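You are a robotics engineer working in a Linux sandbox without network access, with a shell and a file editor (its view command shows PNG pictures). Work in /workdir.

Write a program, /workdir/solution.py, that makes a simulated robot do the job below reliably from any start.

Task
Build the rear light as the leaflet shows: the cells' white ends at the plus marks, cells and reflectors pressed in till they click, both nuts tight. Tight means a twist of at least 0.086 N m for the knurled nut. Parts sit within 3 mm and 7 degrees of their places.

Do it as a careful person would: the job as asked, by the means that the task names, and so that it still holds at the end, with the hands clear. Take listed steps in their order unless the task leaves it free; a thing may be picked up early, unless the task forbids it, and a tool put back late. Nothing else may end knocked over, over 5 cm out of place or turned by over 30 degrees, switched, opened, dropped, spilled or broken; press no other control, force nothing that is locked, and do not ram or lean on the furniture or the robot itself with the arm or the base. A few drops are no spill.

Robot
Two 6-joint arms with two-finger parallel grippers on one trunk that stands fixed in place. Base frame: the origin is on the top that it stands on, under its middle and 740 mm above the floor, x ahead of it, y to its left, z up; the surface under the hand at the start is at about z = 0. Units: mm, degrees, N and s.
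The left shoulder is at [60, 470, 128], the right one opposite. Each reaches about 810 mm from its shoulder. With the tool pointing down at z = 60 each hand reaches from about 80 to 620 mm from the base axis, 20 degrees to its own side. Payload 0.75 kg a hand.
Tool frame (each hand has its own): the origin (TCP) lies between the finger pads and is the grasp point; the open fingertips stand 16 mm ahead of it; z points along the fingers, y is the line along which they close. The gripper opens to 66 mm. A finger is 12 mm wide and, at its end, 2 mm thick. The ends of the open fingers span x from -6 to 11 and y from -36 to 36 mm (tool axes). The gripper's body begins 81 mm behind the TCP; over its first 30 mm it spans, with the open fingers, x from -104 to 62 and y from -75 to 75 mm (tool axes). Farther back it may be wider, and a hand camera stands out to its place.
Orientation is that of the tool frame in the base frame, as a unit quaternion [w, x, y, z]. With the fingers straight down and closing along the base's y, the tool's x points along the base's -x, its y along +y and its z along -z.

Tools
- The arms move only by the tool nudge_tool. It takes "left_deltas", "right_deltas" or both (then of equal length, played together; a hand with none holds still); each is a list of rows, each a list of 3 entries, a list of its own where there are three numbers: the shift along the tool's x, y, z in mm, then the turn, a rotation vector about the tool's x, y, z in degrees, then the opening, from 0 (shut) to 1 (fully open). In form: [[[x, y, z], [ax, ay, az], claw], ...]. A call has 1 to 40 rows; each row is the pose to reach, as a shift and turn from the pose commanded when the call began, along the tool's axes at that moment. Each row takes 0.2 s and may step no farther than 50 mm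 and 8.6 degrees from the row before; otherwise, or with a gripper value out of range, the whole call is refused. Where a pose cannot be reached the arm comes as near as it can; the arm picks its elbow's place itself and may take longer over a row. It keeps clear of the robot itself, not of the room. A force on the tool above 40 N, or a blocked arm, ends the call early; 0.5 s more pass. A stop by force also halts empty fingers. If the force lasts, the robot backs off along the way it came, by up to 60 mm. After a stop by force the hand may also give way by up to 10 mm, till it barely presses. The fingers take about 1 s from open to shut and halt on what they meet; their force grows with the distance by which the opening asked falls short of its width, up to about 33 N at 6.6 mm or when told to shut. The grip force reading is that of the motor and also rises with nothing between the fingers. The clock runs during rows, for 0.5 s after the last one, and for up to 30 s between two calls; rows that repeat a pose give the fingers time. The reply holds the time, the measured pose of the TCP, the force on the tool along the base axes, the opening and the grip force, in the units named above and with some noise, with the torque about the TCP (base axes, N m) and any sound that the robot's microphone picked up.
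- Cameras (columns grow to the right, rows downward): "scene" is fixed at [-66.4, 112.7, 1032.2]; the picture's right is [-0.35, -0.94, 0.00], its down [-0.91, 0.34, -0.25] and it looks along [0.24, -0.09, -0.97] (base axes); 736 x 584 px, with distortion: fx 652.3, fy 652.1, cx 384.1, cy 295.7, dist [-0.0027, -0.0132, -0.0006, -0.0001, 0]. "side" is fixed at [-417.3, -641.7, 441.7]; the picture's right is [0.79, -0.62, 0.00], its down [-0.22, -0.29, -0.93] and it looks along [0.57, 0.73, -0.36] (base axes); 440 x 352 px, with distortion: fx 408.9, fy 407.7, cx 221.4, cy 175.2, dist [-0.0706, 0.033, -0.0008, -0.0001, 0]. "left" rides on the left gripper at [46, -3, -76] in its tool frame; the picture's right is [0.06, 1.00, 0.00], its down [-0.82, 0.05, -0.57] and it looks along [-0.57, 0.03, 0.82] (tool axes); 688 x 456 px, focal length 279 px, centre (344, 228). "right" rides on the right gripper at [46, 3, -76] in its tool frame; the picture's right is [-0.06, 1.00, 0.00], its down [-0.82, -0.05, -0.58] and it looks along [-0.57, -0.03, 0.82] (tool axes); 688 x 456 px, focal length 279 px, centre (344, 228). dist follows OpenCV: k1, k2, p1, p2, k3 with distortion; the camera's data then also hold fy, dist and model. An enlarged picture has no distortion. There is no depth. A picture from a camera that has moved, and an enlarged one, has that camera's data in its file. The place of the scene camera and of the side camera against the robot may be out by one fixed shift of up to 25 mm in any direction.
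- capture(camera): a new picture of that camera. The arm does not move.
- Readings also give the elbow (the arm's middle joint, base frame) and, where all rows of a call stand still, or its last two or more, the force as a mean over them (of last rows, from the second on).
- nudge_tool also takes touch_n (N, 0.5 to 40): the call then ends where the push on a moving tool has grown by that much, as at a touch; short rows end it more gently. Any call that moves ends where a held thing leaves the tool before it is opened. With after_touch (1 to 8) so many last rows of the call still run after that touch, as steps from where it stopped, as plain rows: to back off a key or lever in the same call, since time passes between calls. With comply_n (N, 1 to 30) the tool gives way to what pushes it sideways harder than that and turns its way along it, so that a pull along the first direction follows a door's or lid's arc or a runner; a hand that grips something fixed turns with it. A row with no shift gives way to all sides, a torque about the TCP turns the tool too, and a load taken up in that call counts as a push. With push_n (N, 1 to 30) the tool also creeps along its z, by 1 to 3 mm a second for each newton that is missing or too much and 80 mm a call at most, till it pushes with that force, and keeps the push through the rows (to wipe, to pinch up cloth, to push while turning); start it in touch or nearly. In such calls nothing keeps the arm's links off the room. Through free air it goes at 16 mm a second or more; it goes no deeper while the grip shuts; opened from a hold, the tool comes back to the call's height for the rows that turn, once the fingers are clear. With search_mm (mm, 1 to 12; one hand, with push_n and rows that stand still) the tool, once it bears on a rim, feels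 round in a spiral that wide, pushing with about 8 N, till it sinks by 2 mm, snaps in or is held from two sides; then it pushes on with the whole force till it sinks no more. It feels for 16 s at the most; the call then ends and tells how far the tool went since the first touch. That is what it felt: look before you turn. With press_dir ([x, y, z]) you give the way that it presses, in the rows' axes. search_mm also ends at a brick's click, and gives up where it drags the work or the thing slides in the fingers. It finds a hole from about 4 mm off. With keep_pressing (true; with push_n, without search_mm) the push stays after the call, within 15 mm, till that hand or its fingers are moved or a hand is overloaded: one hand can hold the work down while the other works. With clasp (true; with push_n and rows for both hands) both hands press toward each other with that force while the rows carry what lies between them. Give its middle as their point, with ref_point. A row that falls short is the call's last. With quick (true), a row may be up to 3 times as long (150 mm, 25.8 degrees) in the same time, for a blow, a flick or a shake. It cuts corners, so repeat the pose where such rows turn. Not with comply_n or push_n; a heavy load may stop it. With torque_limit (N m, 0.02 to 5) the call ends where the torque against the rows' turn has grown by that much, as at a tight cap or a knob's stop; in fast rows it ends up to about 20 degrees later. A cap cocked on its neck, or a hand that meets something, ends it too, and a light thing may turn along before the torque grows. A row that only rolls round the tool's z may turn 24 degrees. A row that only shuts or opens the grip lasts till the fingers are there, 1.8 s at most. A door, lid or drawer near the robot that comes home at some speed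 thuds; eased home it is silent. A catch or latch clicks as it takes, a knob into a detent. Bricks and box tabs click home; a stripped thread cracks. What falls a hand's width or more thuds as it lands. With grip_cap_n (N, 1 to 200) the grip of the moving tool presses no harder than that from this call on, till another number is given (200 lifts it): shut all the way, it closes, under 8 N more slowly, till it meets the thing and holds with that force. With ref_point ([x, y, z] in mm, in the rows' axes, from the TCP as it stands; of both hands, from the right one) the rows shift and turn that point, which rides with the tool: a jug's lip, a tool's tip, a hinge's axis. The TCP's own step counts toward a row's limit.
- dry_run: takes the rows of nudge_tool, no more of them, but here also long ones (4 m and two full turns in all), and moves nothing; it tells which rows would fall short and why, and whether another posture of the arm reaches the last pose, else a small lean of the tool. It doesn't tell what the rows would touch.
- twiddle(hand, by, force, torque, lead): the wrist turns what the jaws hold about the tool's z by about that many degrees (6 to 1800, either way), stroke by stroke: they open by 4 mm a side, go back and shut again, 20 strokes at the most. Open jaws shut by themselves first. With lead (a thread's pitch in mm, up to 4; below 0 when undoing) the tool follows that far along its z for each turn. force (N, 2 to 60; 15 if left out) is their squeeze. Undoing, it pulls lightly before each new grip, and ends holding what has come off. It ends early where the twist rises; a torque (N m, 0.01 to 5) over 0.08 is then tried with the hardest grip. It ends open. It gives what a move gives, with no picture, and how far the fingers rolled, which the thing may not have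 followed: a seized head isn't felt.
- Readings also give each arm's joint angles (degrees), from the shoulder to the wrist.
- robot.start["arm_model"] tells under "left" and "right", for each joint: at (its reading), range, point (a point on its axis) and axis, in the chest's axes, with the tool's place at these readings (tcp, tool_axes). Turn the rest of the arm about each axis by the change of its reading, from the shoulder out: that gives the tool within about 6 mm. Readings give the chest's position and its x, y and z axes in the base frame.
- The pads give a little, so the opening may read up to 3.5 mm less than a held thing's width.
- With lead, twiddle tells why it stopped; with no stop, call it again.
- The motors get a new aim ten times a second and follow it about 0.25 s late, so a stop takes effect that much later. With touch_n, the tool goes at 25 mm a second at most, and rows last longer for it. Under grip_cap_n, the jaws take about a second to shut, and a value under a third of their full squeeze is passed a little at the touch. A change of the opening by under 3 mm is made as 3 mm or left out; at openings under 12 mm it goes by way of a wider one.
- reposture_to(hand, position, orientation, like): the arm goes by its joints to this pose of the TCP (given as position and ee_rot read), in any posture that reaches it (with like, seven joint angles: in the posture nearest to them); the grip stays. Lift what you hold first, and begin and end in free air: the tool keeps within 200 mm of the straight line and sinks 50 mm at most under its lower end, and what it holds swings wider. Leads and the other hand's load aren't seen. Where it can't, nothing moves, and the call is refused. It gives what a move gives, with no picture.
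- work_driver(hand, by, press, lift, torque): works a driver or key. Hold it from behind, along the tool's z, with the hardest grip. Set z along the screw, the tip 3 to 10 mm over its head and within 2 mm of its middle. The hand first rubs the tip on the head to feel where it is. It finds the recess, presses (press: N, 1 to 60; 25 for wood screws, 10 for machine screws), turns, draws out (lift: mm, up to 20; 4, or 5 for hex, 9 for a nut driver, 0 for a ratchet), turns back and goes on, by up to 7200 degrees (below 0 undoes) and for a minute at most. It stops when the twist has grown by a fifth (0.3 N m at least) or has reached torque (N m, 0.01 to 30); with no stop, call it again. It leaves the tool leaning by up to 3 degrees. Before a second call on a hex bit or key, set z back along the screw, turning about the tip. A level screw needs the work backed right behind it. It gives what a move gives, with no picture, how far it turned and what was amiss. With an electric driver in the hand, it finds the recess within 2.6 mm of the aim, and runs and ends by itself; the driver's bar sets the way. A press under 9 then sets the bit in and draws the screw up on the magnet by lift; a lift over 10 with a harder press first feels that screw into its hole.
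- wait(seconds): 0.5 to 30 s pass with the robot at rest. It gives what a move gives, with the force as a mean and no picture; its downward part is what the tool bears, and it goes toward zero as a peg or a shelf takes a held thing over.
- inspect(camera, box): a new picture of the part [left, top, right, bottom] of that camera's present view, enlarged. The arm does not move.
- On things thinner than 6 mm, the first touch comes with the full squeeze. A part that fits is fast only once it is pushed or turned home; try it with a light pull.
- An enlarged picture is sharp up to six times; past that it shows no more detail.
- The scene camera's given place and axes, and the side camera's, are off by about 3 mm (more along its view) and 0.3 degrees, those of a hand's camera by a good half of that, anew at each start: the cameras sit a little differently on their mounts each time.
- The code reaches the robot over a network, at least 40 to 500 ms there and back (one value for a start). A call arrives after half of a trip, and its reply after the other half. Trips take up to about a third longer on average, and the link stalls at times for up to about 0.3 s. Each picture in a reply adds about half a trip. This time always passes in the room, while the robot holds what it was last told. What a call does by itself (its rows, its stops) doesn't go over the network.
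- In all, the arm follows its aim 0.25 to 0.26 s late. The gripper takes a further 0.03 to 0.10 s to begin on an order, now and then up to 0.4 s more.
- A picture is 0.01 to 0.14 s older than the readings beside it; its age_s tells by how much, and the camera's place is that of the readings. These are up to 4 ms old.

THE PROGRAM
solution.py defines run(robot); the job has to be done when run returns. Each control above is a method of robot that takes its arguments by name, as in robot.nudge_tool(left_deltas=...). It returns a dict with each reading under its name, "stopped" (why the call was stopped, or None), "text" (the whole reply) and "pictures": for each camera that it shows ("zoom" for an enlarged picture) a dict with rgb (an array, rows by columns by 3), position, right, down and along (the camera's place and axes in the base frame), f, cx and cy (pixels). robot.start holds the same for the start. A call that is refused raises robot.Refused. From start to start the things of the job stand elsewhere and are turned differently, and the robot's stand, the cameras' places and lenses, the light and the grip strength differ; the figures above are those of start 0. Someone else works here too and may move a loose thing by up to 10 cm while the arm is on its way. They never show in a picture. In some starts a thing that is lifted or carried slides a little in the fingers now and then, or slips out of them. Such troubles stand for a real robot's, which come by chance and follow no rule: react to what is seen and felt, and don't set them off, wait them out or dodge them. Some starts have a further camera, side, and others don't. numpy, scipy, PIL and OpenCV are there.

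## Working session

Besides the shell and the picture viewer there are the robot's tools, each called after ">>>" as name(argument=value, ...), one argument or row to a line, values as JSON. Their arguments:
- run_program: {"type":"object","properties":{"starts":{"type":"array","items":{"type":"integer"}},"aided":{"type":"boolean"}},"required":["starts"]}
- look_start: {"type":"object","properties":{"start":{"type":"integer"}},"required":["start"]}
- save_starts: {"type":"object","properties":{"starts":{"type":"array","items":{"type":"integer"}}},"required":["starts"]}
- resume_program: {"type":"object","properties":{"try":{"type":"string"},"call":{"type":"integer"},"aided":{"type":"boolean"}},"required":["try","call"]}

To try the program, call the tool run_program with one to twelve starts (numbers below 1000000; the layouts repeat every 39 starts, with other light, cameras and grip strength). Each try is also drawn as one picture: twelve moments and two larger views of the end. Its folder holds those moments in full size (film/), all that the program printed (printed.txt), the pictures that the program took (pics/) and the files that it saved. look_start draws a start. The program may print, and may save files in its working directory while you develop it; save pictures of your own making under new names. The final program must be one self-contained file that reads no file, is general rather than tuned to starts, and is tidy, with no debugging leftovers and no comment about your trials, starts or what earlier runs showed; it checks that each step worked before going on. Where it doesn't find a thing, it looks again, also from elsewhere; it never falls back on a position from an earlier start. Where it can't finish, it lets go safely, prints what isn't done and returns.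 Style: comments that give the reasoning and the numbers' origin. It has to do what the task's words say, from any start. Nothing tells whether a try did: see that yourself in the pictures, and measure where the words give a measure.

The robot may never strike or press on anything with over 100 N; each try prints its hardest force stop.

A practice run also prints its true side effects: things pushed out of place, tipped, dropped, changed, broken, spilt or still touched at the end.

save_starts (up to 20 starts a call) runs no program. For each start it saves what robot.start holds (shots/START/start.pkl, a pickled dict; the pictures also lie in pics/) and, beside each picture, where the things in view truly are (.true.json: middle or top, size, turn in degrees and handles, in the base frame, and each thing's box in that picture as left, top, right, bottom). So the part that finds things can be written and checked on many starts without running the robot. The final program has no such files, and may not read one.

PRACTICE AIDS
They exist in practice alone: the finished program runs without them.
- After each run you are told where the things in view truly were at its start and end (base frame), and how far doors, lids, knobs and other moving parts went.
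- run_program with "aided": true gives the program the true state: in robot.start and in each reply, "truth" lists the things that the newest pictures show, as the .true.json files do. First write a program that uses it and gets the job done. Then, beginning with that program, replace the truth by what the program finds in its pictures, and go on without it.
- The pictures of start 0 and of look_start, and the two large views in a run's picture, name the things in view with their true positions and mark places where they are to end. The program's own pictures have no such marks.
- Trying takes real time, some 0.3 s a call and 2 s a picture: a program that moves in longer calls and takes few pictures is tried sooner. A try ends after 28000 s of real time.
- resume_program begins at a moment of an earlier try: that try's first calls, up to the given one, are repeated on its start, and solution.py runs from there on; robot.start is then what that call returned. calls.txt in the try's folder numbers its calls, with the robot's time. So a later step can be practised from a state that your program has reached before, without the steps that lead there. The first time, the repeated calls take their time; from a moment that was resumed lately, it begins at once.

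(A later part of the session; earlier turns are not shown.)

```bash
cd /workdir && cat src/b_vision.py src/e_scene.py
```

```text
# ----------------------------------------------------------------------------------------
# Vision: a thing's pose is found by laying its known edges onto the edges in a picture.
# ----------------------------------------------------------------------------------------
# A tone is a mix of log R, G, B that is higher on a thing than beside it. Steps in it do not
# depend on exposure or colour cast. ANY takes a step of either sign.
ANY, LIGHT, DARK, RED, GREEN, TEAL, YELLOW, BLUE, PALE = range(9)
TONES = np.array([[0, 0, 0], [.33, .34, .33], [-.33, -.34, -.33], [1, -.7, -.3], [-.6, 1, -.4],
                  [-1, .6, .4], [.4, .6, -1], [-.5, -1.5, 2], [.2, 0, .8]], np.float32)
OUTLINE, MARK, FLANK = range(3)


class View:
    """One picture with its lens and the camera's pose as read."""

    def __init__(self, picture, hidden=()):
        self.rgb = np.asarray(picture["rgb"])
        self.f, self.centre = float(picture["f"]), np.array([picture["cx"], picture["cy"]])
        self.dist = np.array(picture.get("dist", [0] * 5), float)
        self.fy = float(picture.get("fy", self.f))
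        u, _, vt = np.linalg.svd(np.array([picture[k] for k in ("right", "down", "along")], float).T)
        self.pose = pose(picture["position"], u @ vt)
        self.size = np.array(self.rgb.shape[1::-1])
        self.smooth = cv2.GaussianBlur(self.rgb.astype(np.float32), (0, 0), 0.7)
        self.clear = np.ones(self.rgb.shape[:2], np.uint8)
        for outline in hidden:
            cv2.fillPoly(self.clear, [np.round(self.project(outline)).astype(np.int32)], 0)

    def project(self, points):
        """Pixels of points given in the camera's frame."""
        n = points[..., :2] / np.maximum(points[..., 2:], 1.0)
        if self.dist.any():
            r2 = np.minimum((n * n).sum(-1, keepdims=True), 1.5)
            n = n * (1 + self.dist[0] * r2 + self.dist[1] * r2 * r2)
        return n * [self.f, self.fy] + self.centre

    def shows(self, pixels, margin=3):
        inside = ((pixels >= margin) & (pixels < self.size - 1 - margin)).all(-1)
        at = np.clip(np.round(pixels), 0, self.size - 1).astype(int)
        return inside & (self.clear[at[..., 1], at[..., 0]] > 0)

    def colours(self, pixels):
        flat = pixels.reshape(len(pixels), -1, 2).astype(np.float32)
        found = cv2.remap(self.smooth, flat, None, cv2.INTER_LINEAR, borderMode=cv2.BORDER_REPLICATE)
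        return found.reshape(pixels.shape[:-1] + (3,))


class Shape:
    """Points along a thing's edges, and boxes that stand for its bulk.

    An OUTLINE point lies on a rounded edge between two faces and counts while just one of them
    faces the camera. A MARK is a border on one face. A FLANK lies on a cylinder's axis and
    stands for one of its two sides. Each has the direction that leads off the thing.
    """

    def __init__(self):
        self.points = np.zeros((0, 15))     # place, tangent, two normals, radius, kind, tone
        self.boxes = []

    def add(self, places, tangent, first, second, radius, kind, tone):
        rows = np.zeros((len(places), 15))
        rows[:, :3], rows[:, 3:6], rows[:, 6:9], rows[:, 9:12] = places, tangent, first, second
        rows[:, 12:] = radius, kind, tone
        self.points = np.vstack([self.points, rows])

    def line(self, a, b, first, second, kind, tone, radius=0.0, count=None):
        a, b = np.array(a, float), np.array(b, float)
        count = count or int(np.clip(round(norm(b - a) / 1.5), 2, 36))
        along = (np.arange(count)[:, None] + 0.8) / (count + 0.6)
        self.add(a + along * (b - a), unit(b - a), first, second, radius, kind, tone)

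    def ring(self, centre, size, face, kind, tone, radius=0.0, count=40, hole=False):
        a = unit(np.cross(face, EY))
        t = (np.arange(count)[:, None] + 0.5) * 2 * math.pi / count
        out = np.cos(t) * a + np.sin(t) * np.cross(face, a)
        self.add(np.array(centre) + out * (size - radius) - face * radius, np.cross(face, out), face,
                 -out if hole else out, radius, kind, tone)

    def flanks(self, a, b, size, tone, count=None):
        for side in (EX, -EX):
            self.line(a, b, side, side, FLANK, tone, size, count)

    def border(self, corners, z, kind, tone, radius=0.0, face=EZ, count=None):
        """The sides of a level polygon whose corners run anticlockwise."""
        corners = np.c_[corners, np.full(len(corners), z)]
        for a, b in zip(corners, np.roll(corners, -1, 0)):
            out = unit(np.cross(b - a, EZ))
            inward = (out + face) * radius
            self.line(a - inward, b - inward, face, out, kind, tone, radius, count)

    def band(self, corners, z, tone, count):
        """The lower end of a colour on the sides of an upright prism."""
        corners = np.c_[corners, np.full(len(corners), z)]
        for a, b in zip(corners, np.roll(corners, -1, 0)):
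            self.line(a, b, unit(np.cross(b - a, EZ)), -EZ, MARK, tone, count=count)

    def uprights(self, half_x, half_y, low, high, tone, radius, count):
        for x, y in rectangle(0, 0, half_x - radius, half_y - radius):
            self.line((x, y, low), (x, y, high), np.sign(x) * EX, np.sign(y) * EY, OUTLINE, tone, radius, count)

    def solid(self, centre, half_x, half_y, low, high):
        self.boxes.append((np.array([centre[0], centre[1], (low + high) / 2]),
                           np.array([half_x, half_y, (high - low) / 2])))

    def round_solid(self, centre, size, low, high):
        for a in (20, 45, 70):
            self.solid(centre, size * math.cos(a * DEG), size * math.sin(a * DEG), low, high)

    def distance(self, points):
        """From each point to the nearest box; below zero inside."""
        centres, halves = np.transpose(self.boxes, (1, 0, 2))
        beyond = np.abs(points[:, None] - centres) - halves
        return (np.linalg.norm(np.maximum(beyond, 0), axis=2) + np.minimum(beyond.max(2), 0)).min(1)

    def hides(self, points, eye, margin):
        """Which of the points lie behind this shape's boxes, grown by margin, as seen from eye."""
        hidden = np.zeros(len(points), bool)
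        ray = eye - points
        ray[np.abs(ray) < 1e-6] = 1e-6
        for centre, half in self.boxes:
            a, b = (centre - half - margin - points) / ray, (centre + half + margin - points) / ray
            enter, leave = np.minimum(a, b).max(1), np.maximum(a, b).min(1)
            hidden |= (enter < leave) & (enter > 0) & (enter < 1)
        return hidden

    def seen_from(self, eye):
        """Places, tangents, outward directions and tones of all points, and which of them show."""
        P = self.points
        kind, first, second = P[:, 13], P[:, 6:9], P[:, 9:12]
        sight = unit(eye - P[:, :3])
        a, b = (sight * first).sum(1), (sight * second).sum(1)
        across = unit(np.cross(P[:, 3:6], sight))
        lean = np.where((kind == MARK)[:, None], second, first + second)
        sign = np.where(kind == FLANK, first[:, 0], np.sign((across * lean).sum(1)))
        out = across * sign[:, None]
        places = P[:, :3] + out * P[:, 12:13]
        shown = np.where(kind == MARK, a > 0.15, (kind == FLANK) | (a * b < 0))
        return places, P[:, 3:6], out, P[:, 14].astype(int), shown & ~self.hides(places, eye, 0.2)


def rectangle(x, y, half_x, half_y):
    return np.array([[1, 1], [-1, 1], [-1, -1], [1, -1]]) * [half_x, half_y] + [x, y]


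def visible_edges(shape, T, view, others=()):
    """Edge points of the shape, at T in the camera's frame, that the view should show."""
    places, tangents, out, tones, shown = shape.seen_from(inverse(T)[:3, 3])
    points = carry(T, places)
    for other, where in others:
        back = inverse(where)
        within = carry(back, points)
        shown &= ~other.hides(within, back[:3, 3], 0.8) & (other.distance(within) > -0.7)
    pixels = view.project(points)
    shown &= view.shows(pixels) & (points[:, 2] > 20)
    index = np.flatnonzero(shown)
    points, pixels = points[index], pixels[index]
    along = unit(view.project(points + 0.1 * tangents[index] @ T[:3, :3].T) - pixels)
    normals = along[:, ::-1] * [1, -1]
    outward = view.project(points + 0.1 * out[index] @ T[:3, :3].T) - pixels
    normals *= np.where((normals * outward).sum(1, keepdims=True) < 0, -1, 1)
    return places[index], pixels, normals, tones[index], index


def edge_profiles(view, pixels, normals, tones, reach):
    """How much each place within reach pixels across an edge looks like it (0 to 1), and the step."""
    steps = np.arange(-reach - 2, reach + 3)[None, :, None, None]
    beside = np.array([-1.5, 0, 1.5])[None, None, :, None]
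    n = normals[:, None, None, :]
    rgb = view.colours(pixels[:, None, None, :] + n * steps + n[..., ::-1] * [1, -1] * beside).mean(2)
    size = np.linalg.norm(rgb[:, :-2] - rgb[:, 2:], axis=2)
    log = np.log(rgb + 20)                   # the 20 keeps the grain in dark places small
    drop = log[:, :-2] - log[:, 2:]
    signed = np.einsum("nkc,nc->nk", drop, TONES[tones])
    signed = np.where((tones == ANY)[:, None], np.linalg.norm(drop, axis=2) * 0.6, signed)
    signed = np.maximum(signed - 0.02, 0)
    return signed / (signed + 0.12), size


def find_edges(view, pixels, normals, tones, reach):
    """For each point, the offset of the best edge along its normal and that edge's quality."""
    quality, size = edge_profiles(view, pixels, normals, tones, reach)
    before, here, after = size[:, :-2], size[:, 1:-1], size[:, 2:]
    offsets = np.arange(-reach, reach + 1)
    score = quality[:, 1:-1] * ((here >= before) & (here > after))
    best = (score * np.exp(-0.7 * (offsets / reach) ** 2)).argmax(1)
    at = np.arange(len(best)), best
    fine = 0.5 * (before[at] - after[at]) / np.minimum(before[at] - 2 * here[at] + after[at], -1e-6)
    return offsets[best] + np.clip(fine, -0.5, 0.5), score[at]


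def freedom(frame, shifts, turns, origin):
    """Twists (columns) of a thing at origin when frame shifts and turns along its own axes by these sizes."""
    R, lever = frame[:3, :3], origin - frame[:3, 3]
    columns = [np.r_[R[:, k] * s, 0, 0, 0] for k, s in enumerate(shifts) if s]
    columns += [np.r_[np.cross(R[:, k], lever) * s * DEG, R[:, k] * s] for k, s in enumerate(turns) if s]
    return np.array(columns).T


def pixel_slopes(view, T, places, normals):
    """Pixels along each normal per unit of a twist of T."""
    points = carry(T, places)
    z = points[:, 2:]
    slope = np.c_[normals, -(normals * points[:, :2] / z).sum(1)] * view.f / z
    return np.c_[slope, np.cross(points - T[:3, 3], slope) * DEG]


class Fit:
    """A pose in the camera's frame with its covariance, the share and number of edge points that
    agree with it, and how many standard deviations it lies from what was expected."""

    def __init__(self, T, share=0.0, count=0, strain=0.0, information=0.0):
        self.pose, self.share, self.count, self.strain = T, share, count, strain
        # Neighbouring points err alike, so they count for a quarter each.
        self.covariance = np.linalg.inv(information / 4 + np.eye(6) * 1e-4)


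def refine(shape, T, views, free, others=(), reach=6, start=None):
    """Gauss-Newton on the edges; free holds the twists, of one standard deviation each, that T may take."""
    z = np.zeros(free.shape[1]) if start is None else np.array(start, float)
    fit = Fit(T)
    for width in (reach, reach, reach * 0.6, reach * 0.4, 2, 2):
        width = int(max(width, 2))
        now = displaced(T, free @ z)
        slopes, offsets, weights = [], [], []
        for view in views:
            places, pixels, normals, tones, _ = visible_edges(shape, now, view, others)
            if len(places):
                offset, quality = find_edges(view, pixels, normals, tones, width)
                slopes.append(pixel_slopes(view, now, places, normals))
                offsets.append(offset)
                weights.append(quality)
        if sum(map(len, offsets)) < 8:
            return Fit(T)
        slopes, e, quality = np.vstack(slopes), np.concatenate(offsets), np.concatenate(weights)
        J, step = slopes @ free, np.zeros_like(z)
        for scale in np.geomspace(max(width * 0.5, 1.0), max(width * 0.15, 0.6), 5):
            w = quality / (1 + ((e - J @ step) / scale) ** 2) ** 2 / max(scale, 1.0) ** 2
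            H = J.T @ (J * w[:, None]) + np.eye(len(z))
            step = np.linalg.solve(H, J.T @ (w * e) - z)
        z += step
        agree = (np.abs(e - J @ step) < 1.2) & (quality > 0.25)
        fit = Fit(displaced(T, free @ z), agree.mean(), int(agree.sum()), norm(z), slopes.T @ (slopes * w[:, None]))
    return fit


def gradients(rgb, width):
    """The fall of log colour over so many pixels, to the right and downward."""
    log = cv2.GaussianBlur(np.log(rgb + 20), (0, 0), width * 0.4)
    return cv2.Sobel(log, -1, 1, 0, scale=-width / 8), cv2.Sobel(log, -1, 0, 1, scale=-width / 8)


def likeness(drop, tone):
    """From -1 to 1: how much a fall of log colour is like an edge of this tone."""
    signed = np.linalg.norm(drop, axis=-1) * 0.6 if tone == ANY else drop @ TONES[tone]
    return signed / (np.abs(signed) + 0.12)


def search(shape, T, views, free, others=(), keep=4):
    """Like refine, but from afar: slides the edges over the first view and refines the best matches."""
    view = views[0]
    places, pixels, normals, tones, _ = visible_edges(shape, T, view, others)
    if len(places) < 8:
        return Fit(T)
    every = max(1, len(places) // 130)
    places, pixels, normals, tones = places[::every], pixels[::every], normals[::every], tones[::every]
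    moves = np.concatenate([pixel_slopes(view, T, places, np.tile(n, (len(places), 1))) @ free
                            for n in np.eye(2)])
    _, spread, axes = np.linalg.svd(moves / math.sqrt(len(places)), full_matrices=False)
    if spread[0] < 2.0:
        return refine(shape, T, views, free, others)
    # A grid out to 2.7 standard deviations along the directions that move the edges most.
    pitch = 3.0
    while np.prod(2 * np.floor(2.7 * spread / pitch) + 1) > 30000:
        pitch *= 1.15
    ranges = [np.arange(-(2.7 * s // pitch), 2.7 * s // pitch + 1) * pitch / max(s, 1e-6) for s in spread]
    grid = np.stack(np.meshgrid(*ranges), -1).reshape(-1, len(spread))
    grid = grid[np.linalg.norm(grid, axis=1) < 3.2] @ axes
    shifted = (moves @ grid.T).reshape(2, len(places), -1) + pixels.T[:, :, None]
    x, y = (np.clip(np.round(shifted[k]), 0, view.size[k] - 1).astype(int) for k in (0, 1))
    window = np.s_[y.min():y.max() + 1, x.min():x.max() + 1]
    (gx, gy), clear = gradients(view.smooth[window], pitch), view.clear[window]
    x, y, score = x - x.min(), y - y.min(), np.zeros(len(grid))
    for i, (n, tone) in enumerate(zip(normals, tones)):
        score += likeness(gx[y[i], x[i]] * n[0] + gy[y[i], x[i]] * n[1], tone) * clear[y[i], x[i]]
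    score = score / len(places) - 0.006 * (grid ** 2).sum(1)
    fits = []
    for _ in range(keep):
        best = score.argmax()
        if score[best] < 0:
            break
        fits.append(refine(shape, T, views, free, others, max(6, 1.5 * pitch), grid[best]))
        score[np.linalg.norm((grid - grid[best]) @ axes.T * spread, axis=1) < 1.7 * pitch] = -1
    return max(fits, key=lambda fit: fit.share * fit.count * (fit.strain < 7), default=Fit(T))


def from_above(view, camera, centre, half, pitch):
    """A square of a level plane, as a camera at the same point would show it looking straight down."""
    count = 2 * math.ceil(half / pitch) + 1
    fine = math.ceil(pitch)
    steps = (np.arange(count * fine) - (count * fine - 1) / 2) * pitch / fine
    points = carry(inverse(camera), centre + steps[None, :, None] * EX - steps[:, None, None] * EY)
    pixels = view.project(points)
    rgb = cv2.resize(view.colours(pixels), (count, count), interpolation=cv2.INTER_AREA)
    eye = camera[:3, 3] - centre
    flat = View(dict(rgb=rgb, f=eye[2] / pitch, cx=count // 2 + eye[0] / pitch, cy=count // 2 - eye[1] / pitch,
                     position=camera[:3, 3], right=EX, down=-EY, along=-EZ))
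    shown = (view.shows(pixels) & (points[..., 2] > 20))[::fine, ::fine]
    return flat, cv2.erode(shown.astype(np.uint8), np.ones((3, 3)))


def likely_poses(shape, height, yaws, pitch, view, camera, middle, half):
    """Slides the shape, standing at this height, over a square of the table. Gives (score, pose) pairs."""
    size = np.linalg.norm(shape.points[:, :2], axis=1).max()
    centre = np.array([*middle, (shape.points[:, 2].max() + shape.points[:, 2].min()) / 2 + height])
    flat, shown = from_above(view, camera, centre, half + 1.2 * size + 20, pitch)
    if not shown.any():
        return []
    gx, gy = (g * shown[..., None] for g in gradients(flat.rgb, 2.0))
    n, maps, scores = math.ceil(half / pitch), {}, []
    for yaw in yaws:
        T = inverse(flat.pose) @ pose((*middle, height), yaw=yaw)
        _, pixels, normals, tones, _ = visible_edges(shape, T, flat)
        every = max(1, len(pixels) // 60)
        pixels = np.clip(np.round(pixels[::every]), n, len(shown) - n - 1).astype(int)
        total = np.zeros((2 * n + 1, 2 * n + 1), np.float32)
        for (x, y), normal, tone in zip(pixels, normals[::every], tones[::every]):
            key = tone, round(heading(normal) / 22.5) % 16
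            if key not in maps:
                maps[key] = likeness(gx * math.cos(key[1] * 22.5 * DEG) + gy * math.sin(key[1] * 22.5 * DEG), tone)
            total += maps[key][y - n:y + n + 1, x - n:x + n + 1]
        scores.append(total / max(len(pixels), 1))
    best, turned = np.max(scores, 0), np.argmax(scores, 0)
    peaks = (best == cv2.dilate(best, np.ones((7, 7)))) & (best > 0.15)
    return [(best[i, j], pose((middle[0] + (j - n) * pitch, middle[1] - (i - n) * pitch, height), yaw=yaws[turned[i, j]]))
            for i, j in zip(*np.nonzero(peaks))]


# ----------------------------------------------------------------------------------------
# Finding the things on the table.
# ----------------------------------------------------------------------------------------
class Kind:
    """A sort of thing. It looks the same after a turn by period (0: after any turn)."""

    def __init__(self, name, shape, period, count=1, rest=0.0, near=None):
        self.name, self.shape, self.period, self.count, self.rest = name, shape, period, count, rest
        self.near = near or shape                                # its shape in enlarged pictures from a hand
        self.size = np.linalg.norm(shape.points[:, :2], axis=1).max()
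        self.top = max(centre[2] + half[2] for centre, half in shape.boxes)
        self.pitch = float(np.clip(self.size / 16, 1, 4))        # mm a pixel, for sliding it over the table
        steps = max(1, round(period * DEG * self.size / (2.5 * self.pitch)))
        self.yaws = np.arange(steps) * period / steps


HOLDER = Kind("holder", holder_shape(), 360)
TRAY = Kind("tray", tray_shape(), 180)
LEAFLET = Kind("leaflet", leaflet_shape(), 360)
BOARD = Kind("diode board", board_shape(), 360)
CUP = Kind("mirror cup", cup_shape(), 0, near=cup_shape(True))
CELL = Kind("cell", cell_shape(), 360, 2, rest=7.0)
COVER = Kind("cover", cover_shape(), 180)
NUT = Kind("knurled nut", nut_shape(), 0, 2)
REFLECTOR = Kind("reflector", reflector_shape(), 180, 2)
ROBOT = Kind("robot", robot_shape(), 0)
LEAFLET.yaws = np.arange(-40, 41, 2)                             # it faces the robot
TABLE = np.array([[-70, -550], [630, 490]])                      # what the hands reach of the top


def stitched(whole, tiles):
    """One sharp view out of enlarged parts of a picture, each brought to the whole's brightness."""
    f = float(np.median([tile.f for tile in tiles]))
    corners = np.array([(np.array([[0, 0], tile.size]) - tile.centre) * f / tile.f for tile in tiles])
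    centre = -corners[:, 0].min(0)
    size = tuple(np.ceil(corners[:, 1].max(0) + centre).astype(int))
    rgb, clear = np.zeros((*size[::-1], 3), np.uint8), np.zeros(size[::-1], np.uint8)
    for tile in tiles:
        grid = np.stack(np.meshgrid(*(np.arange(4, n, 8.0) for n in tile.size)), -1)
        rays = np.dstack([(grid - tile.centre) / tile.f, np.ones(grid.shape[:2])]) * 100
        gain = whole.colours(whole.project(rays)).mean((0, 1)) / tile.colours(grid).mean((0, 1))
        warp = np.c_[np.eye(2) * f / tile.f, centre - tile.centre * f / tile.f]
        inside = cv2.warpAffine(np.pad(tile.clear[2:-2, 2:-2], 2), warp, size) > 0
        rgb[inside] = np.clip(cv2.warpAffine(tile.rgb, warp, size, flags=cv2.INTER_CUBIC)[inside] * gain, 0, 255)
        clear[inside] = 1
    right, down, along, position = whole.pose[:3].T
    view = View(dict(rgb=rgb, f=f, cx=centre[0], cy=centre[1], right=right, down=down, along=along, position=position))
    view.clear = clear
    return view


def scene_view(robot):
    """The table in the scene camera, enlarged piece by piece to about 0.6 mm a pixel."""
    whole = View(robot.capture(camera="scene")["pictures"]["scene"])
    x, y = np.meshgrid(*(np.arange(low, high + 1, 20) for low, high in TABLE.T))
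    points = carry(inverse(whole.pose), np.c_[x.ravel(), y.ravel(), np.zeros(x.size)])
    pixels = whole.project(points)
    pixels = pixels[whole.shows(pixels, 0)]
    size = np.round(whole.size / np.clip(np.median(points[:, 2]) / whole.f / 0.6, 2, 5))
    low, high = pixels.min(0), pixels.max(0)
    count = np.ceil((high - low - 8) / (size - 8)).astype(int)
    tiles = []
    for left in np.linspace(low[0], high[0] - size[0], count[0]):
        for top in np.linspace(low[1], high[1] - size[1], count[1]):
            corner = np.floor([left, top])
            if ((pixels > corner + 4) & (pixels < corner + size - 4)).all(1).sum() > 8:
                box = [int(v) for v in (*corner, *(corner + size))]
                tiles.append(View(robot.inspect(camera="scene", box=box)["pictures"]["zoom"]))
    return stitched(whole, tiles)


def resting_freedom(kind, T, shift, yaw, height, tilt):
    """The twists of a thing that lies at T (camera's frame). A cell may lean on the tray."""
    if kind is CELL:
        return freedom(T, (shift, shift, height + 2), (0, tilt + 6, yaw), T[:3, 3])
    return freedom(T, (shift, shift, height), (tilt, tilt, yaw if kind.period else 0), T[:3, 3])


class Thing:
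    def __init__(self, kind, T, quality=1.0):
        self.kind, self.pose, self.quality = kind, T, quality

    def distance(self, points):
        return self.kind.shape.distance(carry(inverse(self.pose), points))

    def covers(self, point, eye):
        """Whether the point lies in this thing, or behind it as seen from eye."""
        point, eye = carry(inverse(self.pose), [point, eye])
        shape = self.kind.shape
        return shape.distance(point[None])[0] < 1 or shape.hides(point[None], eye, 0)[0]


def occluders(things, camera):
    return [(thing.kind.shape, inverse(camera) @ thing.pose) for thing in things]


def find(kind, view, camera, known=(), area=TABLE, height=1.0, tries=5):
    """Things of this kind in an area of the table and apart from the known ones, the best first."""
    half = max(0.09 * camera[2, 3], 40)      # the slant of the view changes little over such a square
    counts = np.ceil((area[1] - area[0]) / (2 * half)).astype(int)
    likely = []
    for cell in np.ndindex(*counts):
        middle = area[0] + (np.array(cell) + 0.5) * (area[1] - area[0]) / counts
        likely += likely_poses(kind.shape, kind.rest, kind.yaws, kind.pitch, view, camera, middle, half)
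    found = []
    for score, T in sorted(likely, key=lambda pair: -pair[0]):
        middle = np.r_[T[:2, 3], 10]
        if any(norm(T[:2, 3] - other.pose[:2, 3]) < 0.5 * kind.size for other in found) or any(
                thing.covers(middle, camera[:3, 3]) for thing in known if thing.kind is not TRAY):
            continue
        fits = []
        for yaw in (0, 180) if kind in (HOLDER, BOARD) else (0,):        # these two look much alike both ways
            seen = inverse(camera) @ T @ pose(yaw=yaw)
            fits.append(search(kind.shape, seen, [view], resting_freedom(kind, seen, 1.5 * kind.pitch, 4, height, 0.4)))
        fit = max(fits, key=lambda fit: fit.count)
        shown = kind.shape.seen_from(inverse(fit.pose)[:3, 3])[4]
        share = min(fit.share, 1.3 * fit.count / max(shown.sum(), len(shown) / 3))
        found.append(Thing(kind, camera @ fit.pose, (share + score) / 2 * (fit.strain < 7)))
        if len(found) == tries:
            break
    apart = []
    for thing in sorted(found, key=lambda thing: -thing.quality):
        if all(other.distance(thing.pose[None, :3, 3])[0] > 4 for other in apart):
            apart.append(thing)
    return apart
```

```bash
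cd /workdir && cat src/c_shapes.py src/f_plan.py
```

```text
# ----------------------------------------------------------------------------------------
# The things. All sizes were measured in enlarged camera pictures. The holder's frame stands on
# the table under the middle of the housing, x toward the plus marks and y along its length.
# A part's frame lies in the middle of its underside, a cell's in the middle of its axis.
# ----------------------------------------------------------------------------------------
PLATE_Z, FLOOR_Z, WALL_Z, PEG_Z, STUD_Z = 13.8, 30.0, 37.9, 41.8, 66.5
BOARD_TOP, COVER_TOP, FRAME_TOP = 8.6, 19.1, 21.1
CELL_Y, STUD_Y, FRAME_Y = 38.0, 61.0, 33.0
TIP_Z = 16.2                                 # the fingertips, ahead of the TCP


def hexagon(x, y, size):
    t = np.arange(6) * 60 * DEG
    return np.c_[x + size * np.cos(t), y + size * np.sin(t)]


def holder_shape():
    shape = Shape()
    shape.border(rectangle(0, 0, 55, 105), PLATE_Z, OUTLINE, BLUE, 1.2, count=30)
    shape.border(rectangle(0, 0, 29, 72), WALL_Z, OUTLINE, DARK, 0.5, count=24)
    shape.solid((0, 0), 55, 105, 0, 12.5)
    shape.solid((0, 0), 29, 72, PLATE_Z, 28)
    a, w = 3.3, 1.14
    plus = np.array([(a, -w), (a, w), (w, w), (w, a), (-w, a), (-w, w), (-a, w), (-a, -w), (-w, -w),
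                     (-w, -a), (w, -a), (w, -w)])
    for s in (1, -1):
        for t in (1, -1):                    # bolts, cell clips and contact tabs
            shape.border(hexagon(44 * t, 94 * s, 5.75), 18, OUTLINE, LIGHT, 0.3, count=3)
            shape.solid((44 * t, 94 * s), 4.5, 4.5, PLATE_Z, 17.3)
            for u in (9.1, -9.1):
                shape.solid((19.5 * t, CELL_Y * s + u), 3, 1.5, 28, 39.3)
            shape.solid((26 * t, CELL_Y * s), 0.5, 5, 28, 42.3)
        shape.solid((28 * s, 0), 1, 72, 28, WALL_Z)
        shape.solid((0, 71 * s), 29, 1, 28, WALL_Z)
        # The label under each cell, with its minus and plus marks.
        shape.border(rectangle(0, CELL_Y * s, 17.08, 4.65), 32.5, MARK, LIGHT, count=12)
        shape.border(rectangle(-13.1, CELL_Y * s, 0.85, 2.73), 32.5, MARK, DARK, count=2)
        shape.border(plus + [13.3, CELL_Y * s], 32.5, MARK, RED, count=1)
        # The clamp at each end, the stud with its boss, and the peg for the board.
        shape.border(rectangle(0, 80.15 * s, 11.6, 7.55), 33, OUTLINE, LIGHT, 0.4, count=8)
        shape.solid((0, 80.15 * s), 11.3, 7.2, PLATE_Z, 32.3)
        shape.solid((0, 80.15 * s), 4.5, 4.5, 33, 36)
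        shape.flanks((0, STUD_Y * s, 44), (0, STUD_Y * s, 65), 2.5, ANY, count=12)
        shape.ring((0, STUD_Y * s, STUD_Z), 1.5, EZ, OUTLINE, ANY, count=10)
        shape.solid((0, STUD_Y * s), 2.5, 2.5, 28, STUD_Z)
        shape.solid((0, STUD_Y * s), 5, 5, 28, 36.8)
        shape.flanks((16, 11 * s, 32), (16, 11 * s, 39), 2, DARK, count=5)
        shape.solid((16, 11 * s), 2, 2, 28, PEG_Z)
    return shape


def tray_shape():
    shape = Shape()
    shape.border(rectangle(0, 0, 34, 50), 6, OUTLINE, RED, count=20)
    shape.band(rectangle(0, 0, 34, 50), 0, RED, 20)
    shape.solid((0, 0), 34, 50, 0, 6)
    for x in (20, -20):                      # the nubs that keep a cell from rolling
        for y in (-31.7, -16.3, 16.3, 31.7):
            shape.solid((x, y), 3, 1.5, 6, 9.5)
    return shape


def leaflet_shape():
    """The lower part of the leaflet's card. Its frame lies in the middle of the foot, x away from the robot."""
    shape = Shape()
    slope = np.array([math.sin(35 * DEG), 0, math.cos(35 * DEG)])
    face = np.cross(slope, EY)
    shape.line((0, -210, 2), (0, 210, 2), face, -slope, MARK, PALE, count=36)
    for s in (1, -1):
        shape.line((0, 210 * s, 2), slope * 90 + (0, 210 * s, 2), face, s * EY, MARK, PALE, count=12)
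    for z in range(0, 270, 15):
        shape.solid((0.35 * z + 105, 0), 95 - 0.35 * z, 209, z, z + 15)
    return shape


def robot_shape():
    """The mast, which leans backward, and the arms' feet, about the base frame's origin."""
    shape = Shape()
    for size, top in ((52, 42), (44, 62), (34, 95)):
        shape.round_solid((0, 0), size, 0, top)
    for z in range(95, 400, 30):
        shape.solid((-0.35 * (z - 80), 0), 25, 20, z, z + 30)
    for s in (1, -1):
        shape.round_solid((60, 470 * s), 108, 0, 22)
        shape.round_solid((60, 470 * s), 66, 0, 160)
    shape.points = np.zeros((1, 15))
    return shape


def board_shape():
    shape = Shape()
    outline = rectangle(0, 0, 23, 17)
    shape.border(outline, BOARD_TOP, OUTLINE, GREEN, 0.35, count=20)
    shape.band(outline, 7.6, GREEN, 20)
    shape.border(outline, 0, OUTLINE, ANY, 0.4, -EZ, count=8)
    for s in (1, -1):
        shape.ring((16, 11 * s, BOARD_TOP), 2.9, EZ, OUTLINE, ANY, count=16, hole=True)
        shape.ring((16, 11 * s, 7.6), 2.6, EZ, MARK, GREEN, count=12, hole=True)
    shape.ring((0, 0, BOARD_TOP), 4.45, -EZ, OUTLINE, PALE, count=20)
    shape.ring((0, 0, 12.6), 4.45, EZ, OUTLINE, PALE, count=20)
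    shape.border(rectangle(-18.3, 9.2, 2.5, 4), 9.9, OUTLINE, DARK, count=4)
    shape.border(rectangle(-18.3, -10, 2.5, 3), 9.9, OUTLINE, DARK, count=4)
    shape.solid((0, 0), 23, 17, 0, 7.5)
    shape.solid((0, 0), 3.2, 3.2, 7.5, 14)
    return shape


def cup_shape(near=False):
    """The cup is a mirror: its sides look like the table, and its rim is pale but for a gripper near it."""
    shape = Shape()
    shape.ring((0, 0, 10.5), 12, EZ, MARK, ANY if near else PALE, count=64)
    if near:
        shape.ring((0, 0, 10.5), 10.9, EZ, MARK, ANY, count=56)
    shape.ring((0, 0, 0), 12, -EZ, OUTLINE, ANY, count=16)
    shape.round_solid((0, 0), 11.6, 0, 10.2)
    return shape


def cell_shape():
    """The white end lies toward x; its nub stands out to x = 25."""
    shape = Shape()
    shape.flanks(-23.5 * EX, 11 * EX, 7, TEAL, 24)
    shape.flanks(12.5 * EX, 22.5 * EX, 7.06, PALE, 8)
    shape.ring(-25 * EX, 7, -EX, OUTLINE, TEAL, 0.8, 30)
    shape.ring(23.25 * EX, 7.06, EX, OUTLINE, PALE, 0.85, 30)
    t = (np.arange(30)[:, None] + 0.5) * 12 * DEG
    out = np.cos(t) * EY + np.sin(t) * EZ
    shape.add(11.6 * EX + 7.06 * out, np.cross(EX, out), out, EX, 0, MARK, TEAL)
    for a in (20, 45, 70):
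        shape.solid((-0.9, 0), 23.7, 6.6 * math.cos(a * DEG), -6.6 * math.sin(a * DEG), 6.6 * math.sin(a * DEG))
    return shape


def cover_shape():
    shape = Shape()
    outline = rectangle(0, 0, 29.05, 72)
    shape.border(outline, 19.3, OUTLINE, RED, 0.4, count=30)
    shape.border(outline, 0, OUTLINE, RED, 0.3, -EZ, count=30)
    shape.uprights(29.05, 72, 1, 19, RED, 0.4, 8)
    shape.ring((0, 0, 19.3), 12.5, EZ, MARK, ANY, count=24)
    for s in (1, -1):
        shape.ring((0, STUD_Y * s, 19.3), 3.1, EZ, OUTLINE, ANY, count=20, hole=True)
        shape.border(rectangle(0, FRAME_Y * s, 24.4, 17.2), FRAME_TOP, OUTLINE, ANY, count=8)
        shape.border(rectangle(0, FRAME_Y * s, 22.8, 15.3)[::-1], FRAME_TOP, OUTLINE, ANY, count=8)
    shape.solid((0, 0), 29, 72, 0, COVER_TOP)
    return shape


def nut_shape():
    shape = Shape()
    shape.ring((0, 0, 11), 8.8, EZ, OUTLINE, YELLOW, count=48)
    shape.ring((0, 0, 0), 8.8, -EZ, OUTLINE, YELLOW, count=40)
    shape.flanks(0.5 * EZ, 10.5 * EZ, 9.0, YELLOW, 10)
    shape.ring((0, 0, 11), 2.85, EZ, MARK, LIGHT, count=30, hole=True)
    shape.round_solid((0, 0), 8.5, 0, 10.7)
    return shape


def reflector_shape():
    shape = Shape()
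    outline = rectangle(0, 0, 22, 14.4)
    shape.border(outline, 10, OUTLINE, RED, 0.8, count=20)
    shape.band(outline, 4, RED, 20)
    shape.border(rectangle(0, 0, 22.3, 14.8), 0, OUTLINE, DARK, 0.5, -EZ, count=12)
    shape.uprights(22, 14.4, 4.5, 9.3, RED, 0.6, 4)
    shape.solid((0, 0), 22, 14.4, 0, 10)
    return shape


def fingers_shape(opening):
    """The edges of both fingers that face the hand camera, in the tool's frame."""
    shape = Shape()
    for s in (1, -1):
        def at(x, y, z):
            return x, s * (opening / 2 + y), z
        shape.line(at(8.5, 0.05, TIP_Z), at(-1.2, 0.05, TIP_Z), -EZ, -s * EY, MARK, DARK, count=10)
        shape.line(at(-1.2, 0.05, TIP_Z), at(-15.7, 3.9, -25), -EZ, -EX, MARK, DARK, count=24)
        shape.line(at(8.5, 1.65, TIP_Z), at(15.3, 18.4, -20), -EZ, EZ, MARK, DARK, count=24)
    return shape


def finger_outlines(opening):
    """What the fingers hide from the hand camera, with a margin of about 1 mm."""
    outline = np.array([(10, -0.8, 17.5), (10, 2.8, 17.5), (17, 19.5, -20), (24, 30, -42), (24, 90, -42),
                        (-60, 90, -42), (-75, 4, -45), (-17, 2.6, -25), (-2.2, -0.8, TIP_Z)])
    return [(outline + [0, opening / 2, 0]) * [1, s, 1] for s in (1, -1)]


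@functools.cache
def finger_points(opening):
    """Points all over the outside of both fingers, up to 60 mm behind their tips."""
    points = []
    for up in (0, 3, 6, 10, 14, 19, 24, 30, 36, 44, 52, 60):
        thick = 1.8 + 0.463 * min(up, 45)
        for x in np.linspace(-1.2 - 0.35 * up, 8.5 + 0.19 * up, 4 + up // 8):
            points += [(x, s * (opening / 2 + y), TIP_Z - up) for s in (1, -1) for y in (0.3, thick)]
    return np.array(points)


def body_points():
    """The gripper's body and its camera, by the figures in the robot's description."""
    x, y = np.meshgrid(np.linspace(-104, 62, 8), np.linspace(-75, 75, 7))
    box = [np.c_[x.ravel(), y.ravel(), np.full(x.size, z)] for z in (-81, -115)]
    camera = [(x, y, z) for x, z in ((30, -78), (66, -58), (82, -80)) for y in (-22, 0, 22)]
    return np.vstack(box + [camera])


# ----------------------------------------------------------------------------------------
# Planning: how to take a part so that it can be put in, clear of everything else.
# ----------------------------------------------------------------------------------------
class Grip:
    """How a sort of part is handled.

    across, width: the axis that the fingers close along (None: any) and the part's width there.
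    tips, squeeze: the fingertips' height in the part's frame, and their force.
    slides, lifts: other places for the fingers, to the side and upward.
    entry: the height over its seat at which the part meets pegs, studs or rims.
    stop: the most that it stays over its seat once it has passed them and is set down lightly.
    """

    def __init__(self, across, width, tips, squeeze, slides, lifts, entry, stop):
        self.across, self.width, self.tips, self.squeeze = across, width, tips, squeeze
        self.slides, self.lifts, self.entry, self.stop = slides, lifts, entry, stop


# The tips stay 1.5 mm off the table and 2 mm over the frames on the cover.
GRIPS = {
    BOARD: Grip(EY, 34, 1.5, 20, (0, 6, -6, 12, -12), (0, 2.5), PEG_Z - FLOOR_Z, 3),
    CUP: Grip(None, 24, 1.8, 12, (0,), (0, 3, 5.5), 5.5, 2.5),
    CELL: Grip(EY, 14, -4, 33, (0, 4, -4, 8, -8), (0, 2), 10.5, 6.5),
    COVER: Grip(EX, 58, 3, 33, (0, 8, -8, 16, -16), (0, 5, 10.5), STUD_Z - WALL_Z, 3),
    NUT: Grip(None, 18, 3, 15, (0,), (0, 3), STUD_Z - WALL_Z - COVER_TOP, 7),
    REFLECTOR: Grip(EX, 44, 4.2, 33, (0, 4, -4), (0, 1.5), FRAME_TOP - COVER_TOP, 3.5),
}
BODY = body_points()
PADS = np.array([2, 0, TIP_Z - 4])           # where the fingers bear on a part


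def clearance(T, openings, things):
    """The least room round the fingers at these openings; the gripper's body needs 8 mm more."""
    fingers, body = carry(T, np.vstack([finger_points(o) for o in openings])), carry(T, BODY)
    room = 10.0
    for thing in things:
        away = thing.distance(T[None, :3, 3])[0]
        if away < 130:
            room = min(room, thing.distance(fingers).min())
        if away < 200:
            room = min(room, thing.distance(body).min() - 8)
    return room


def tightness(room):
    return math.inf if room < 0.4 else 3.0 * max(0, 3 - room) ** 2


def grasps(part):
    """(cost, tool pose) for the ways to close the fingers on the part, the plainest first."""
    grip, found = GRIPS[part.kind], []
    turns = np.arange(0, 360, 15) if grip.across is None else heading(grip.across) + np.array([-90, 90])
    for yaw, lean, slide, lift in itertools.product(turns, (0, 8, -8, 16, -16, 24, -24, 32, -32), grip.slides, grip.lifts):
        R = turn(EZ * yaw) @ DOWN @ turn(EY * lean)
        corners = np.array([[-1.2, 0, TIP_Z], [8.5, 0, TIP_Z]]) @ R.T
        place = np.r_[(turn(EZ * yaw) @ EX * slide - R @ PADS)[:2], grip.tips + lift - corners[:, 2].min()]
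        T = part.pose @ pose(place, R)
        cost = 0.15 * abs(lean) + 0.1 * angle_between(T[:3, 2], -EZ) + 0.3 * abs(slide) + 0.6 * lift
        found.append((cost, T))
    return sorted(found, key=lambda pair: pair[0])


def alike(kind):
    """Turns that leave the part looking the same."""
    if kind is CELL:
        return [pose(R=turn(EX * roll)) for roll in range(-20, 21, 4)]
    return [pose(yaw=yaw) for yaw in np.arange(0, 360, kind.period or 15)]


def best_placing(arm, kind, held, seat, things):
    """(cost, tool pose) to bring a part, at held in the tool's frame, to its seat."""
    best, width = (math.inf, None), GRIPS[kind].width
    options = []
    for twin in alike(kind):
        T = seat @ twin @ inverse(held)
        turning = abs(wrap(heading(T[:3, 1]) - heading(arm.tool[:3, 1])))
        options.append((arm.effort(T) + 0.15 * angle_between(T[:3, 2], -EZ) + 0.002 * turning, T))
    for cost, T in sorted(options, key=lambda pair: pair[0]):
        if cost < best[0] and arm.effort(raised(T, max(25, STUD_Z + 12 - seat[2, 3]))) < math.inf:
            cost += tightness(clearance(T, [width + 4], things))
            best = min(best, (cost, T), key=lambda pair: pair[0])
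    return best


class Plan:
    def __init__(self, cost=math.inf, arm=None, grasp=None, opening=None):
        self.cost, self.arm, self.grasp, self.opening = cost, arm, grasp, opening


def best_grasp(arms, part, things, seat=None, allowed=lambda arm, T: True):
    """The cheapest way to take the part, and to put it on its seat too if one is given."""
    best, width, placings = Plan(), GRIPS[part.kind].width, {}
    for base, T in grasps(part):
        if base >= best.cost:
            break
        for arm in arms:
            cost = base + arm.effort(T)
            if cost >= best.cost or arm.effort(raised(T, 35)) == math.inf:
                continue
            if carry(T, finger_points(width))[:, 2].min() < 0.8:
                continue
            # 5 mm of air on each side of the part where there is room for it, else 2.5.
            extra, opening = min((tightness(clearance(T, [width, o], things)) + 0.4 * (width + 10 - o), o)
                                 for o in (min(width + 10, FULL_OPENING), width + 5))
            cost += extra
            if seat is not None and cost < best.cost:
                held = inverse(T) @ part.pose
                key = arm.name, tuple(np.round(held[:3, 2:] if part.kind.period == 0 else held[:3], 2).ravel())
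                if key not in placings:
                    placings[key] = best_placing(arm, part.kind, held, seat, things)[0]
                cost += placings[key]
            if cost < best.cost and allowed(arm, T):
                best = Plan(cost, arm, T, opening)
    return best
```

```bash
cd /workdir && ls runs/023_start1 | head -50 | tr '\n' ' '; grep -n "put_in.*reflector" runs/023_start1/printed.txt; sed -n '/put_in right red reflector\|put_in left red reflector\|put_in .* reflector/,$p' runs/023_start1/printed.txt | cut -c1-200 | head -150
```

```text
calls.txt film film.png fit001.jpg fit002.jpg fit003.jpg fit004.jpg fit005.jpg fit006.jpg fit007.jpg fit008.jpg fit009.jpg fit010.jpg fit011.jpg fit012.jpg fit013.jpg fit014.jpg fit015.jpg fit016.jpg fit017.jpg fit018.jpg fit019.jpg fit020.jpg fit021.jpg fit022.jpg fit023.jpg fit024.jpg fit025.jpg fit026.jpg fit027.jpg fit028.jpg fit029.jpg fit030.jpg fit031.jpg fit032.jpg fit033.jpg fit034.jpg fit035.jpg fit036.jpg fit037.jpg fit038.jpg fit039.jpg fit040.jpg fit041.jpg fit042.jpg fit043.jpg fit044.jpg fit045.jpg fit046.jpg fit047.jpg 365:== put_in right reflector[219.  41.] | call 731 t 1324.4 real 887
426:== put_in right reflector[218. -24.] | call 838 t 1442.6 real 1002
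== put_in right reflector[219.  41.] | call 731 t 1324.4 real 887
   [101] check_hand reflector share 0.74 n 52 strain 0.3 moved [-0.11  0.03 -0.   -0.32 -0.01  0.04]
   [102] sight_holder holder share 0.60 n 32 strain 0.6 moved [ 0.26  0.05 -0.07  0.    0.03  0.04]
   come_down True calls 25 miss [0.51 0.76 0.05]
   [103] check_hand reflector share 0.74 n 52 strain 0.4 moved [ 0.1   0.06 -0.28  0.15 -0.08 -0.08]
   [104] check_cover cover share 0.84 n 73 strain 2.1 moved [ 0.43  0.74  0.9   0.04  0.16 -0.21]
   come_down True calls 4 miss [0.41 1.15 0.28]
   [105] check_hand reflector share 0.61 n 43 strain 0.3 moved [-0.09 -0.    0.22 -0.36 -0.05  0.01]
   [106] check_cover cover share 0.92 n 82 strain 1.0 moved [-0.19  0.19  0.36  0.04  0.14 -0.15]
   come_down True calls 5 miss [ 0.17 -0.41  0.45]
   [107] check_hand reflector share 0.57 n 40 strain 0.1 moved [ 0.    0.   -0.03  0.06 -0.12 -0.03]
   [108] check_cover cover share 0.91 n 71 strain 0.6 moved [-0.2  -0.23  0.    0.03 -0.03  0.06]
      lower 4.9: part [   0.77   34.75   58.04    0.23   -0.12 -179.84] F [ 4.  16.4  0.3] open 42.9
      lower 3.1: part [   0.51   34.6    56.92    0.31    0.19 -179.92] F [ 5.1 22.2  2. ] open 42.9
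      lower 2.0: part [   0.62   34.83   57.03    0.35    0.34 -179.93] F [ 3.9 16.2  1.4] open 42.9
      lower 2.1: part [   0.93   35.2    56.72    0.41    0.51 -179.95] F [ 3.9 16.8  4.4] open 42.9
      lower 1.8: part [   0.94   35.24   56.79    0.39    0.94 -180.  ] F [ 4.1 18.2  6.6] open 42.9
      lower 1.9: part [   0.87   35.28   56.78    0.47    1.22 -179.99] F [ 4.  15.8  7.2] open 42.9
      lower 1.9: part [   0.88   35.22   56.86    0.51    1.38 -179.99] F [ 2.8 14.4  9.8] open 42.9
      press 3.0: part [   0.83   35.27   56.84    0.61    1.73 -179.88] F [ 2.65 11.36 10.75] open 42.9
      press 3.0: part [   0.87   35.36   56.91    0.72    2.07 -179.78] F [ 2.02  9.52 12.98] open 42.9
      press 3.0: part [   0.77   35.42   56.92    0.66    2.39 -179.72] F [ 1.54  7.21 14.99] open 42.9
      press 3.0: part [   0.8    35.47   56.98    0.75    2.66 -179.62] F [ 0.87  4.58 17.37] open 42.9
      press 3.0: part [   0.73   35.51   56.98    0.82    2.94 -179.61] F [ 0.28  1.17 20.13] open 42.9
      press 2.6: part [   0.68   35.69   56.96    0.92    3.29 -179.5 ] F [-0.03 -1.25 21.98] open 42.9
      press 2.2: part [   0.72   35.75   57.03    1.03    3.67 -179.5 ] F [-1.88 -6.2  23.53] open 42.9
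      press 1.9: part [   0.73   35.75   57.03    1.04    3.67 -179.4 ] F [-1.43 -5.04 25.68] open 42.9
      press 1.5: part [   0.47   36.29   57.31    1.08    3.86 -179.26] F [-1.39 -3.9  28.19] open 42.9
      press 1.0: part [   0.51   36.35   57.38    1.19    4.24 -179.25] F [-0.69 -2.53 29.04] open 42.9
      press 1.0: part [   0.52   36.35   57.39    1.22    4.34 -179.25] F [-1.05 -2.65 29.83] open 42.9
      press 1.0: part [   0.48   36.37   57.4     1.09    4.39 -179.3 ] F [-1.29 -3.32 31.06] open 42.9
      press 1.0: part [   0.49   36.39   57.38    1.12    4.47 -179.3 ] F [-0.82 -3.6  31.95] open 42.9
      press 1.0: part [   0.51   36.54   57.37    1.14    4.55 -179.3 ] F [-0.74 -3.89 32.84] open 42.9
      press 1.0: part [   0.5    36.49   57.39    1.15    4.6  -179.29] F [-1.68 -4.71 34.45] open 42.9
== make_fast reflector[218.  42.] | call 801 t 1402.5 real 970
== inspect_seat reflector[218.  42.] | call 801 t 1402.5 real 970
   [109] sight_holder holder share 0.64 n 54 strain 0.8 moved [ 0.21  0.26 -0.07 -0.02  0.02  0.04]
   [110] check_place reflector share 0.77 n 77 strain 2.1 moved [ 0.05 -1.41 -1.49  4.63 -0.35  0.3 ]
   seat [   0.25   34.34   57.42    0.91   -2.66 -179.82] offset [0.47 1.02 1.81]
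== press_home reflector[218.  42.] | call 804 t 1403.5 real 972
   come_down True calls 5 miss [0.12 1.11 0.41]
      lower 6.0: tips [ 1.22 37.69 68.01  0.41  0.19 73.1 ] F [ 1.2  8.1 10.1] open 0.0
      press 3.0: tips [ 1.12 37.81 68.    0.46  0.07 73.12] F [ 2.3   9.73 14.47] open 0.0
      press 3.0: tips [ 1.07 37.81 67.98  0.76 -0.31 73.12] F [ 2.09  9.44 16.44] open 0.0
      press 3.0: tips [ 1.1  37.77 67.96  0.89 -0.49 73.11] F [ 1.29  6.52 18.48] open 0.0
      press 2.9: tips [ 1.11 37.78 67.84  0.92 -0.53 73.11] F [-0.91 -1.86 19.58] open 0.0
   t 1421.2 call 817 REPLY None | heard: snap
      press 2.7: tips [ 0.61 37.36 67.05  0.87 -0.44 73.14] F [-0.71 -0.55 21.84] open 0.0
== inspect_seat reflector[218.  42.] | call 819 t 1425.0 real 989
   [111] sight_holder holder share 0.45 n 47 strain 0.5 moved [ 0.18  0.09 -0.07  0.01  0.02  0.03]
   [112] check_place reflector share 0.76 n 76 strain 1.7 moved [ 0.37 -0.88 -0.92  4.05 -0.85 -0.67]
   seat [  -0.53   33.3    57.55    0.28   -9.2  -179.51] offset [1.05 1.14 5.81]
== step  | call 822 t 1426.0 real 991
== take reflector[ 167. -319.] | call 823 t 1426.0 real 991
   [113] measure reflector share 0.81 n 81 strain 0.7 moved [-1.49  1.1   0.99  0.02  0.13 -0.19]
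   [114] measure reflector share 1.00 n 100 strain 1.2 moved [ 0.13 -0.31  1.16  0.12 -0.11  0.06]
   come_down True calls 2 miss [0.46 0.62 0.5 ]
      lower 6.0: tips [ -44.4  -328.83    8.59   -0.16   -0.21    4.2 ] F [0.4 0.1 5.8] open 53.6
      lower 4.4: tips [ -44.31 -328.98    3.98   -0.19   -0.26    4.08] F [0.8 0.9 5.3] open 53.6
   [115] check_hand reflector share 1.00 n 71 strain 0.6 moved [-0.04  0.21 -0.34  1.04 -0.37 -0.27]
   held right [ 2.22 -0.04 19.29] lean 1 open 42.9
== put_in right reflector[218. -24.] | call 838 t 1442.6 real 1002
   [116] check_hand reflector share 0.77 n 55 strain 0.3 moved [-0.07  0.02  0.15 -0.49  0.22  0.05]
   [117] sight_holder holder share 0.80 n 86 strain 0.6 moved [ 0.22  0.12 -0.06  0.02  0.02  0.01]
   come_down True calls 13 miss [0.23 0.29 0.17]
   [118] check_hand reflector share 0.69 n 49 strain 0.5 moved [ 0.09 -0.01 -0.39  0.99  0.21  0.03]
   [119] check_cover cover share 0.95 n 135 strain 1.2 moved [ 0.39  0.36 -0.28 -0.05  0.09 -0.1 ]
   come_down True calls 20 miss [0.61 0.53 0.15]
   [120] check_hand reflector share 0.64 n 46 strain 0.1 moved [-0.    0.03  0.13 -0.5   0.05  0.03]
   [121] check_cover cover share 0.98 n 140 strain 0.4 moved [ 0.05  0.2   0.   -0.03  0.01  0.02]
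      lower 5.3: part [   0.87  -32.23   58.1    -0.61    0.76 -179.65] F [ 0.9  4.4 10.1] open 42.9
      press 3.0: part [   0.65  -29.78   56.91   -0.34    1.64 -179.84] F [ 0.97  4.67 11.44] open 42.9
      press 3.0: part [   0.91  -29.34   56.88   -0.29    1.92 -179.87] F [ 1.36  5.64 15.13] open 42.9
      press 3.0: part [   0.97  -29.28   56.76   -0.18    2.19 -179.57] F [ 0.71  2.7  19.  ] open 42.9
      press 2.8: part [   0.99  -29.25   56.75   -0.1     2.42 -179.57] F [-0.16  0.17 21.8 ] open 42.9
      press 2.2: part [   1.03  -29.2    56.74   -0.03    2.6  -179.47] F [-0.74 -0.63 24.38] open 42.9
   t 1496.2 call 887 REPLY None | heard: snap
      press 1.7: part [   1.04  -29.29   56.53   -0.02    2.66 -179.58] F [-0.8  -1.3  26.49] open 42.9
   t 1498.1 call 888 REPLY None | heard: pop
== make_fast reflector[218. -23.] | call 890 t 1501.0 real 1057
== inspect_seat reflector[218. -23.] | call 890 t 1501.0 real 1057
   [122] sight_holder holder share 0.71 n 99 strain 0.6 moved [ 0.12  0.18 -0.05  0.01  0.02  0.01]
   [123] check_place reflector share 0.78 n 78 strain 1.2 moved [ 0.4  -0.42 -1.03  2.95 -0.06  0.05]
   seat [   0.58  -30.25   56.97   -0.29   -1.96 -179.68] offset [1.59 0.04 1.25]
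END calls 895 real 1062
```

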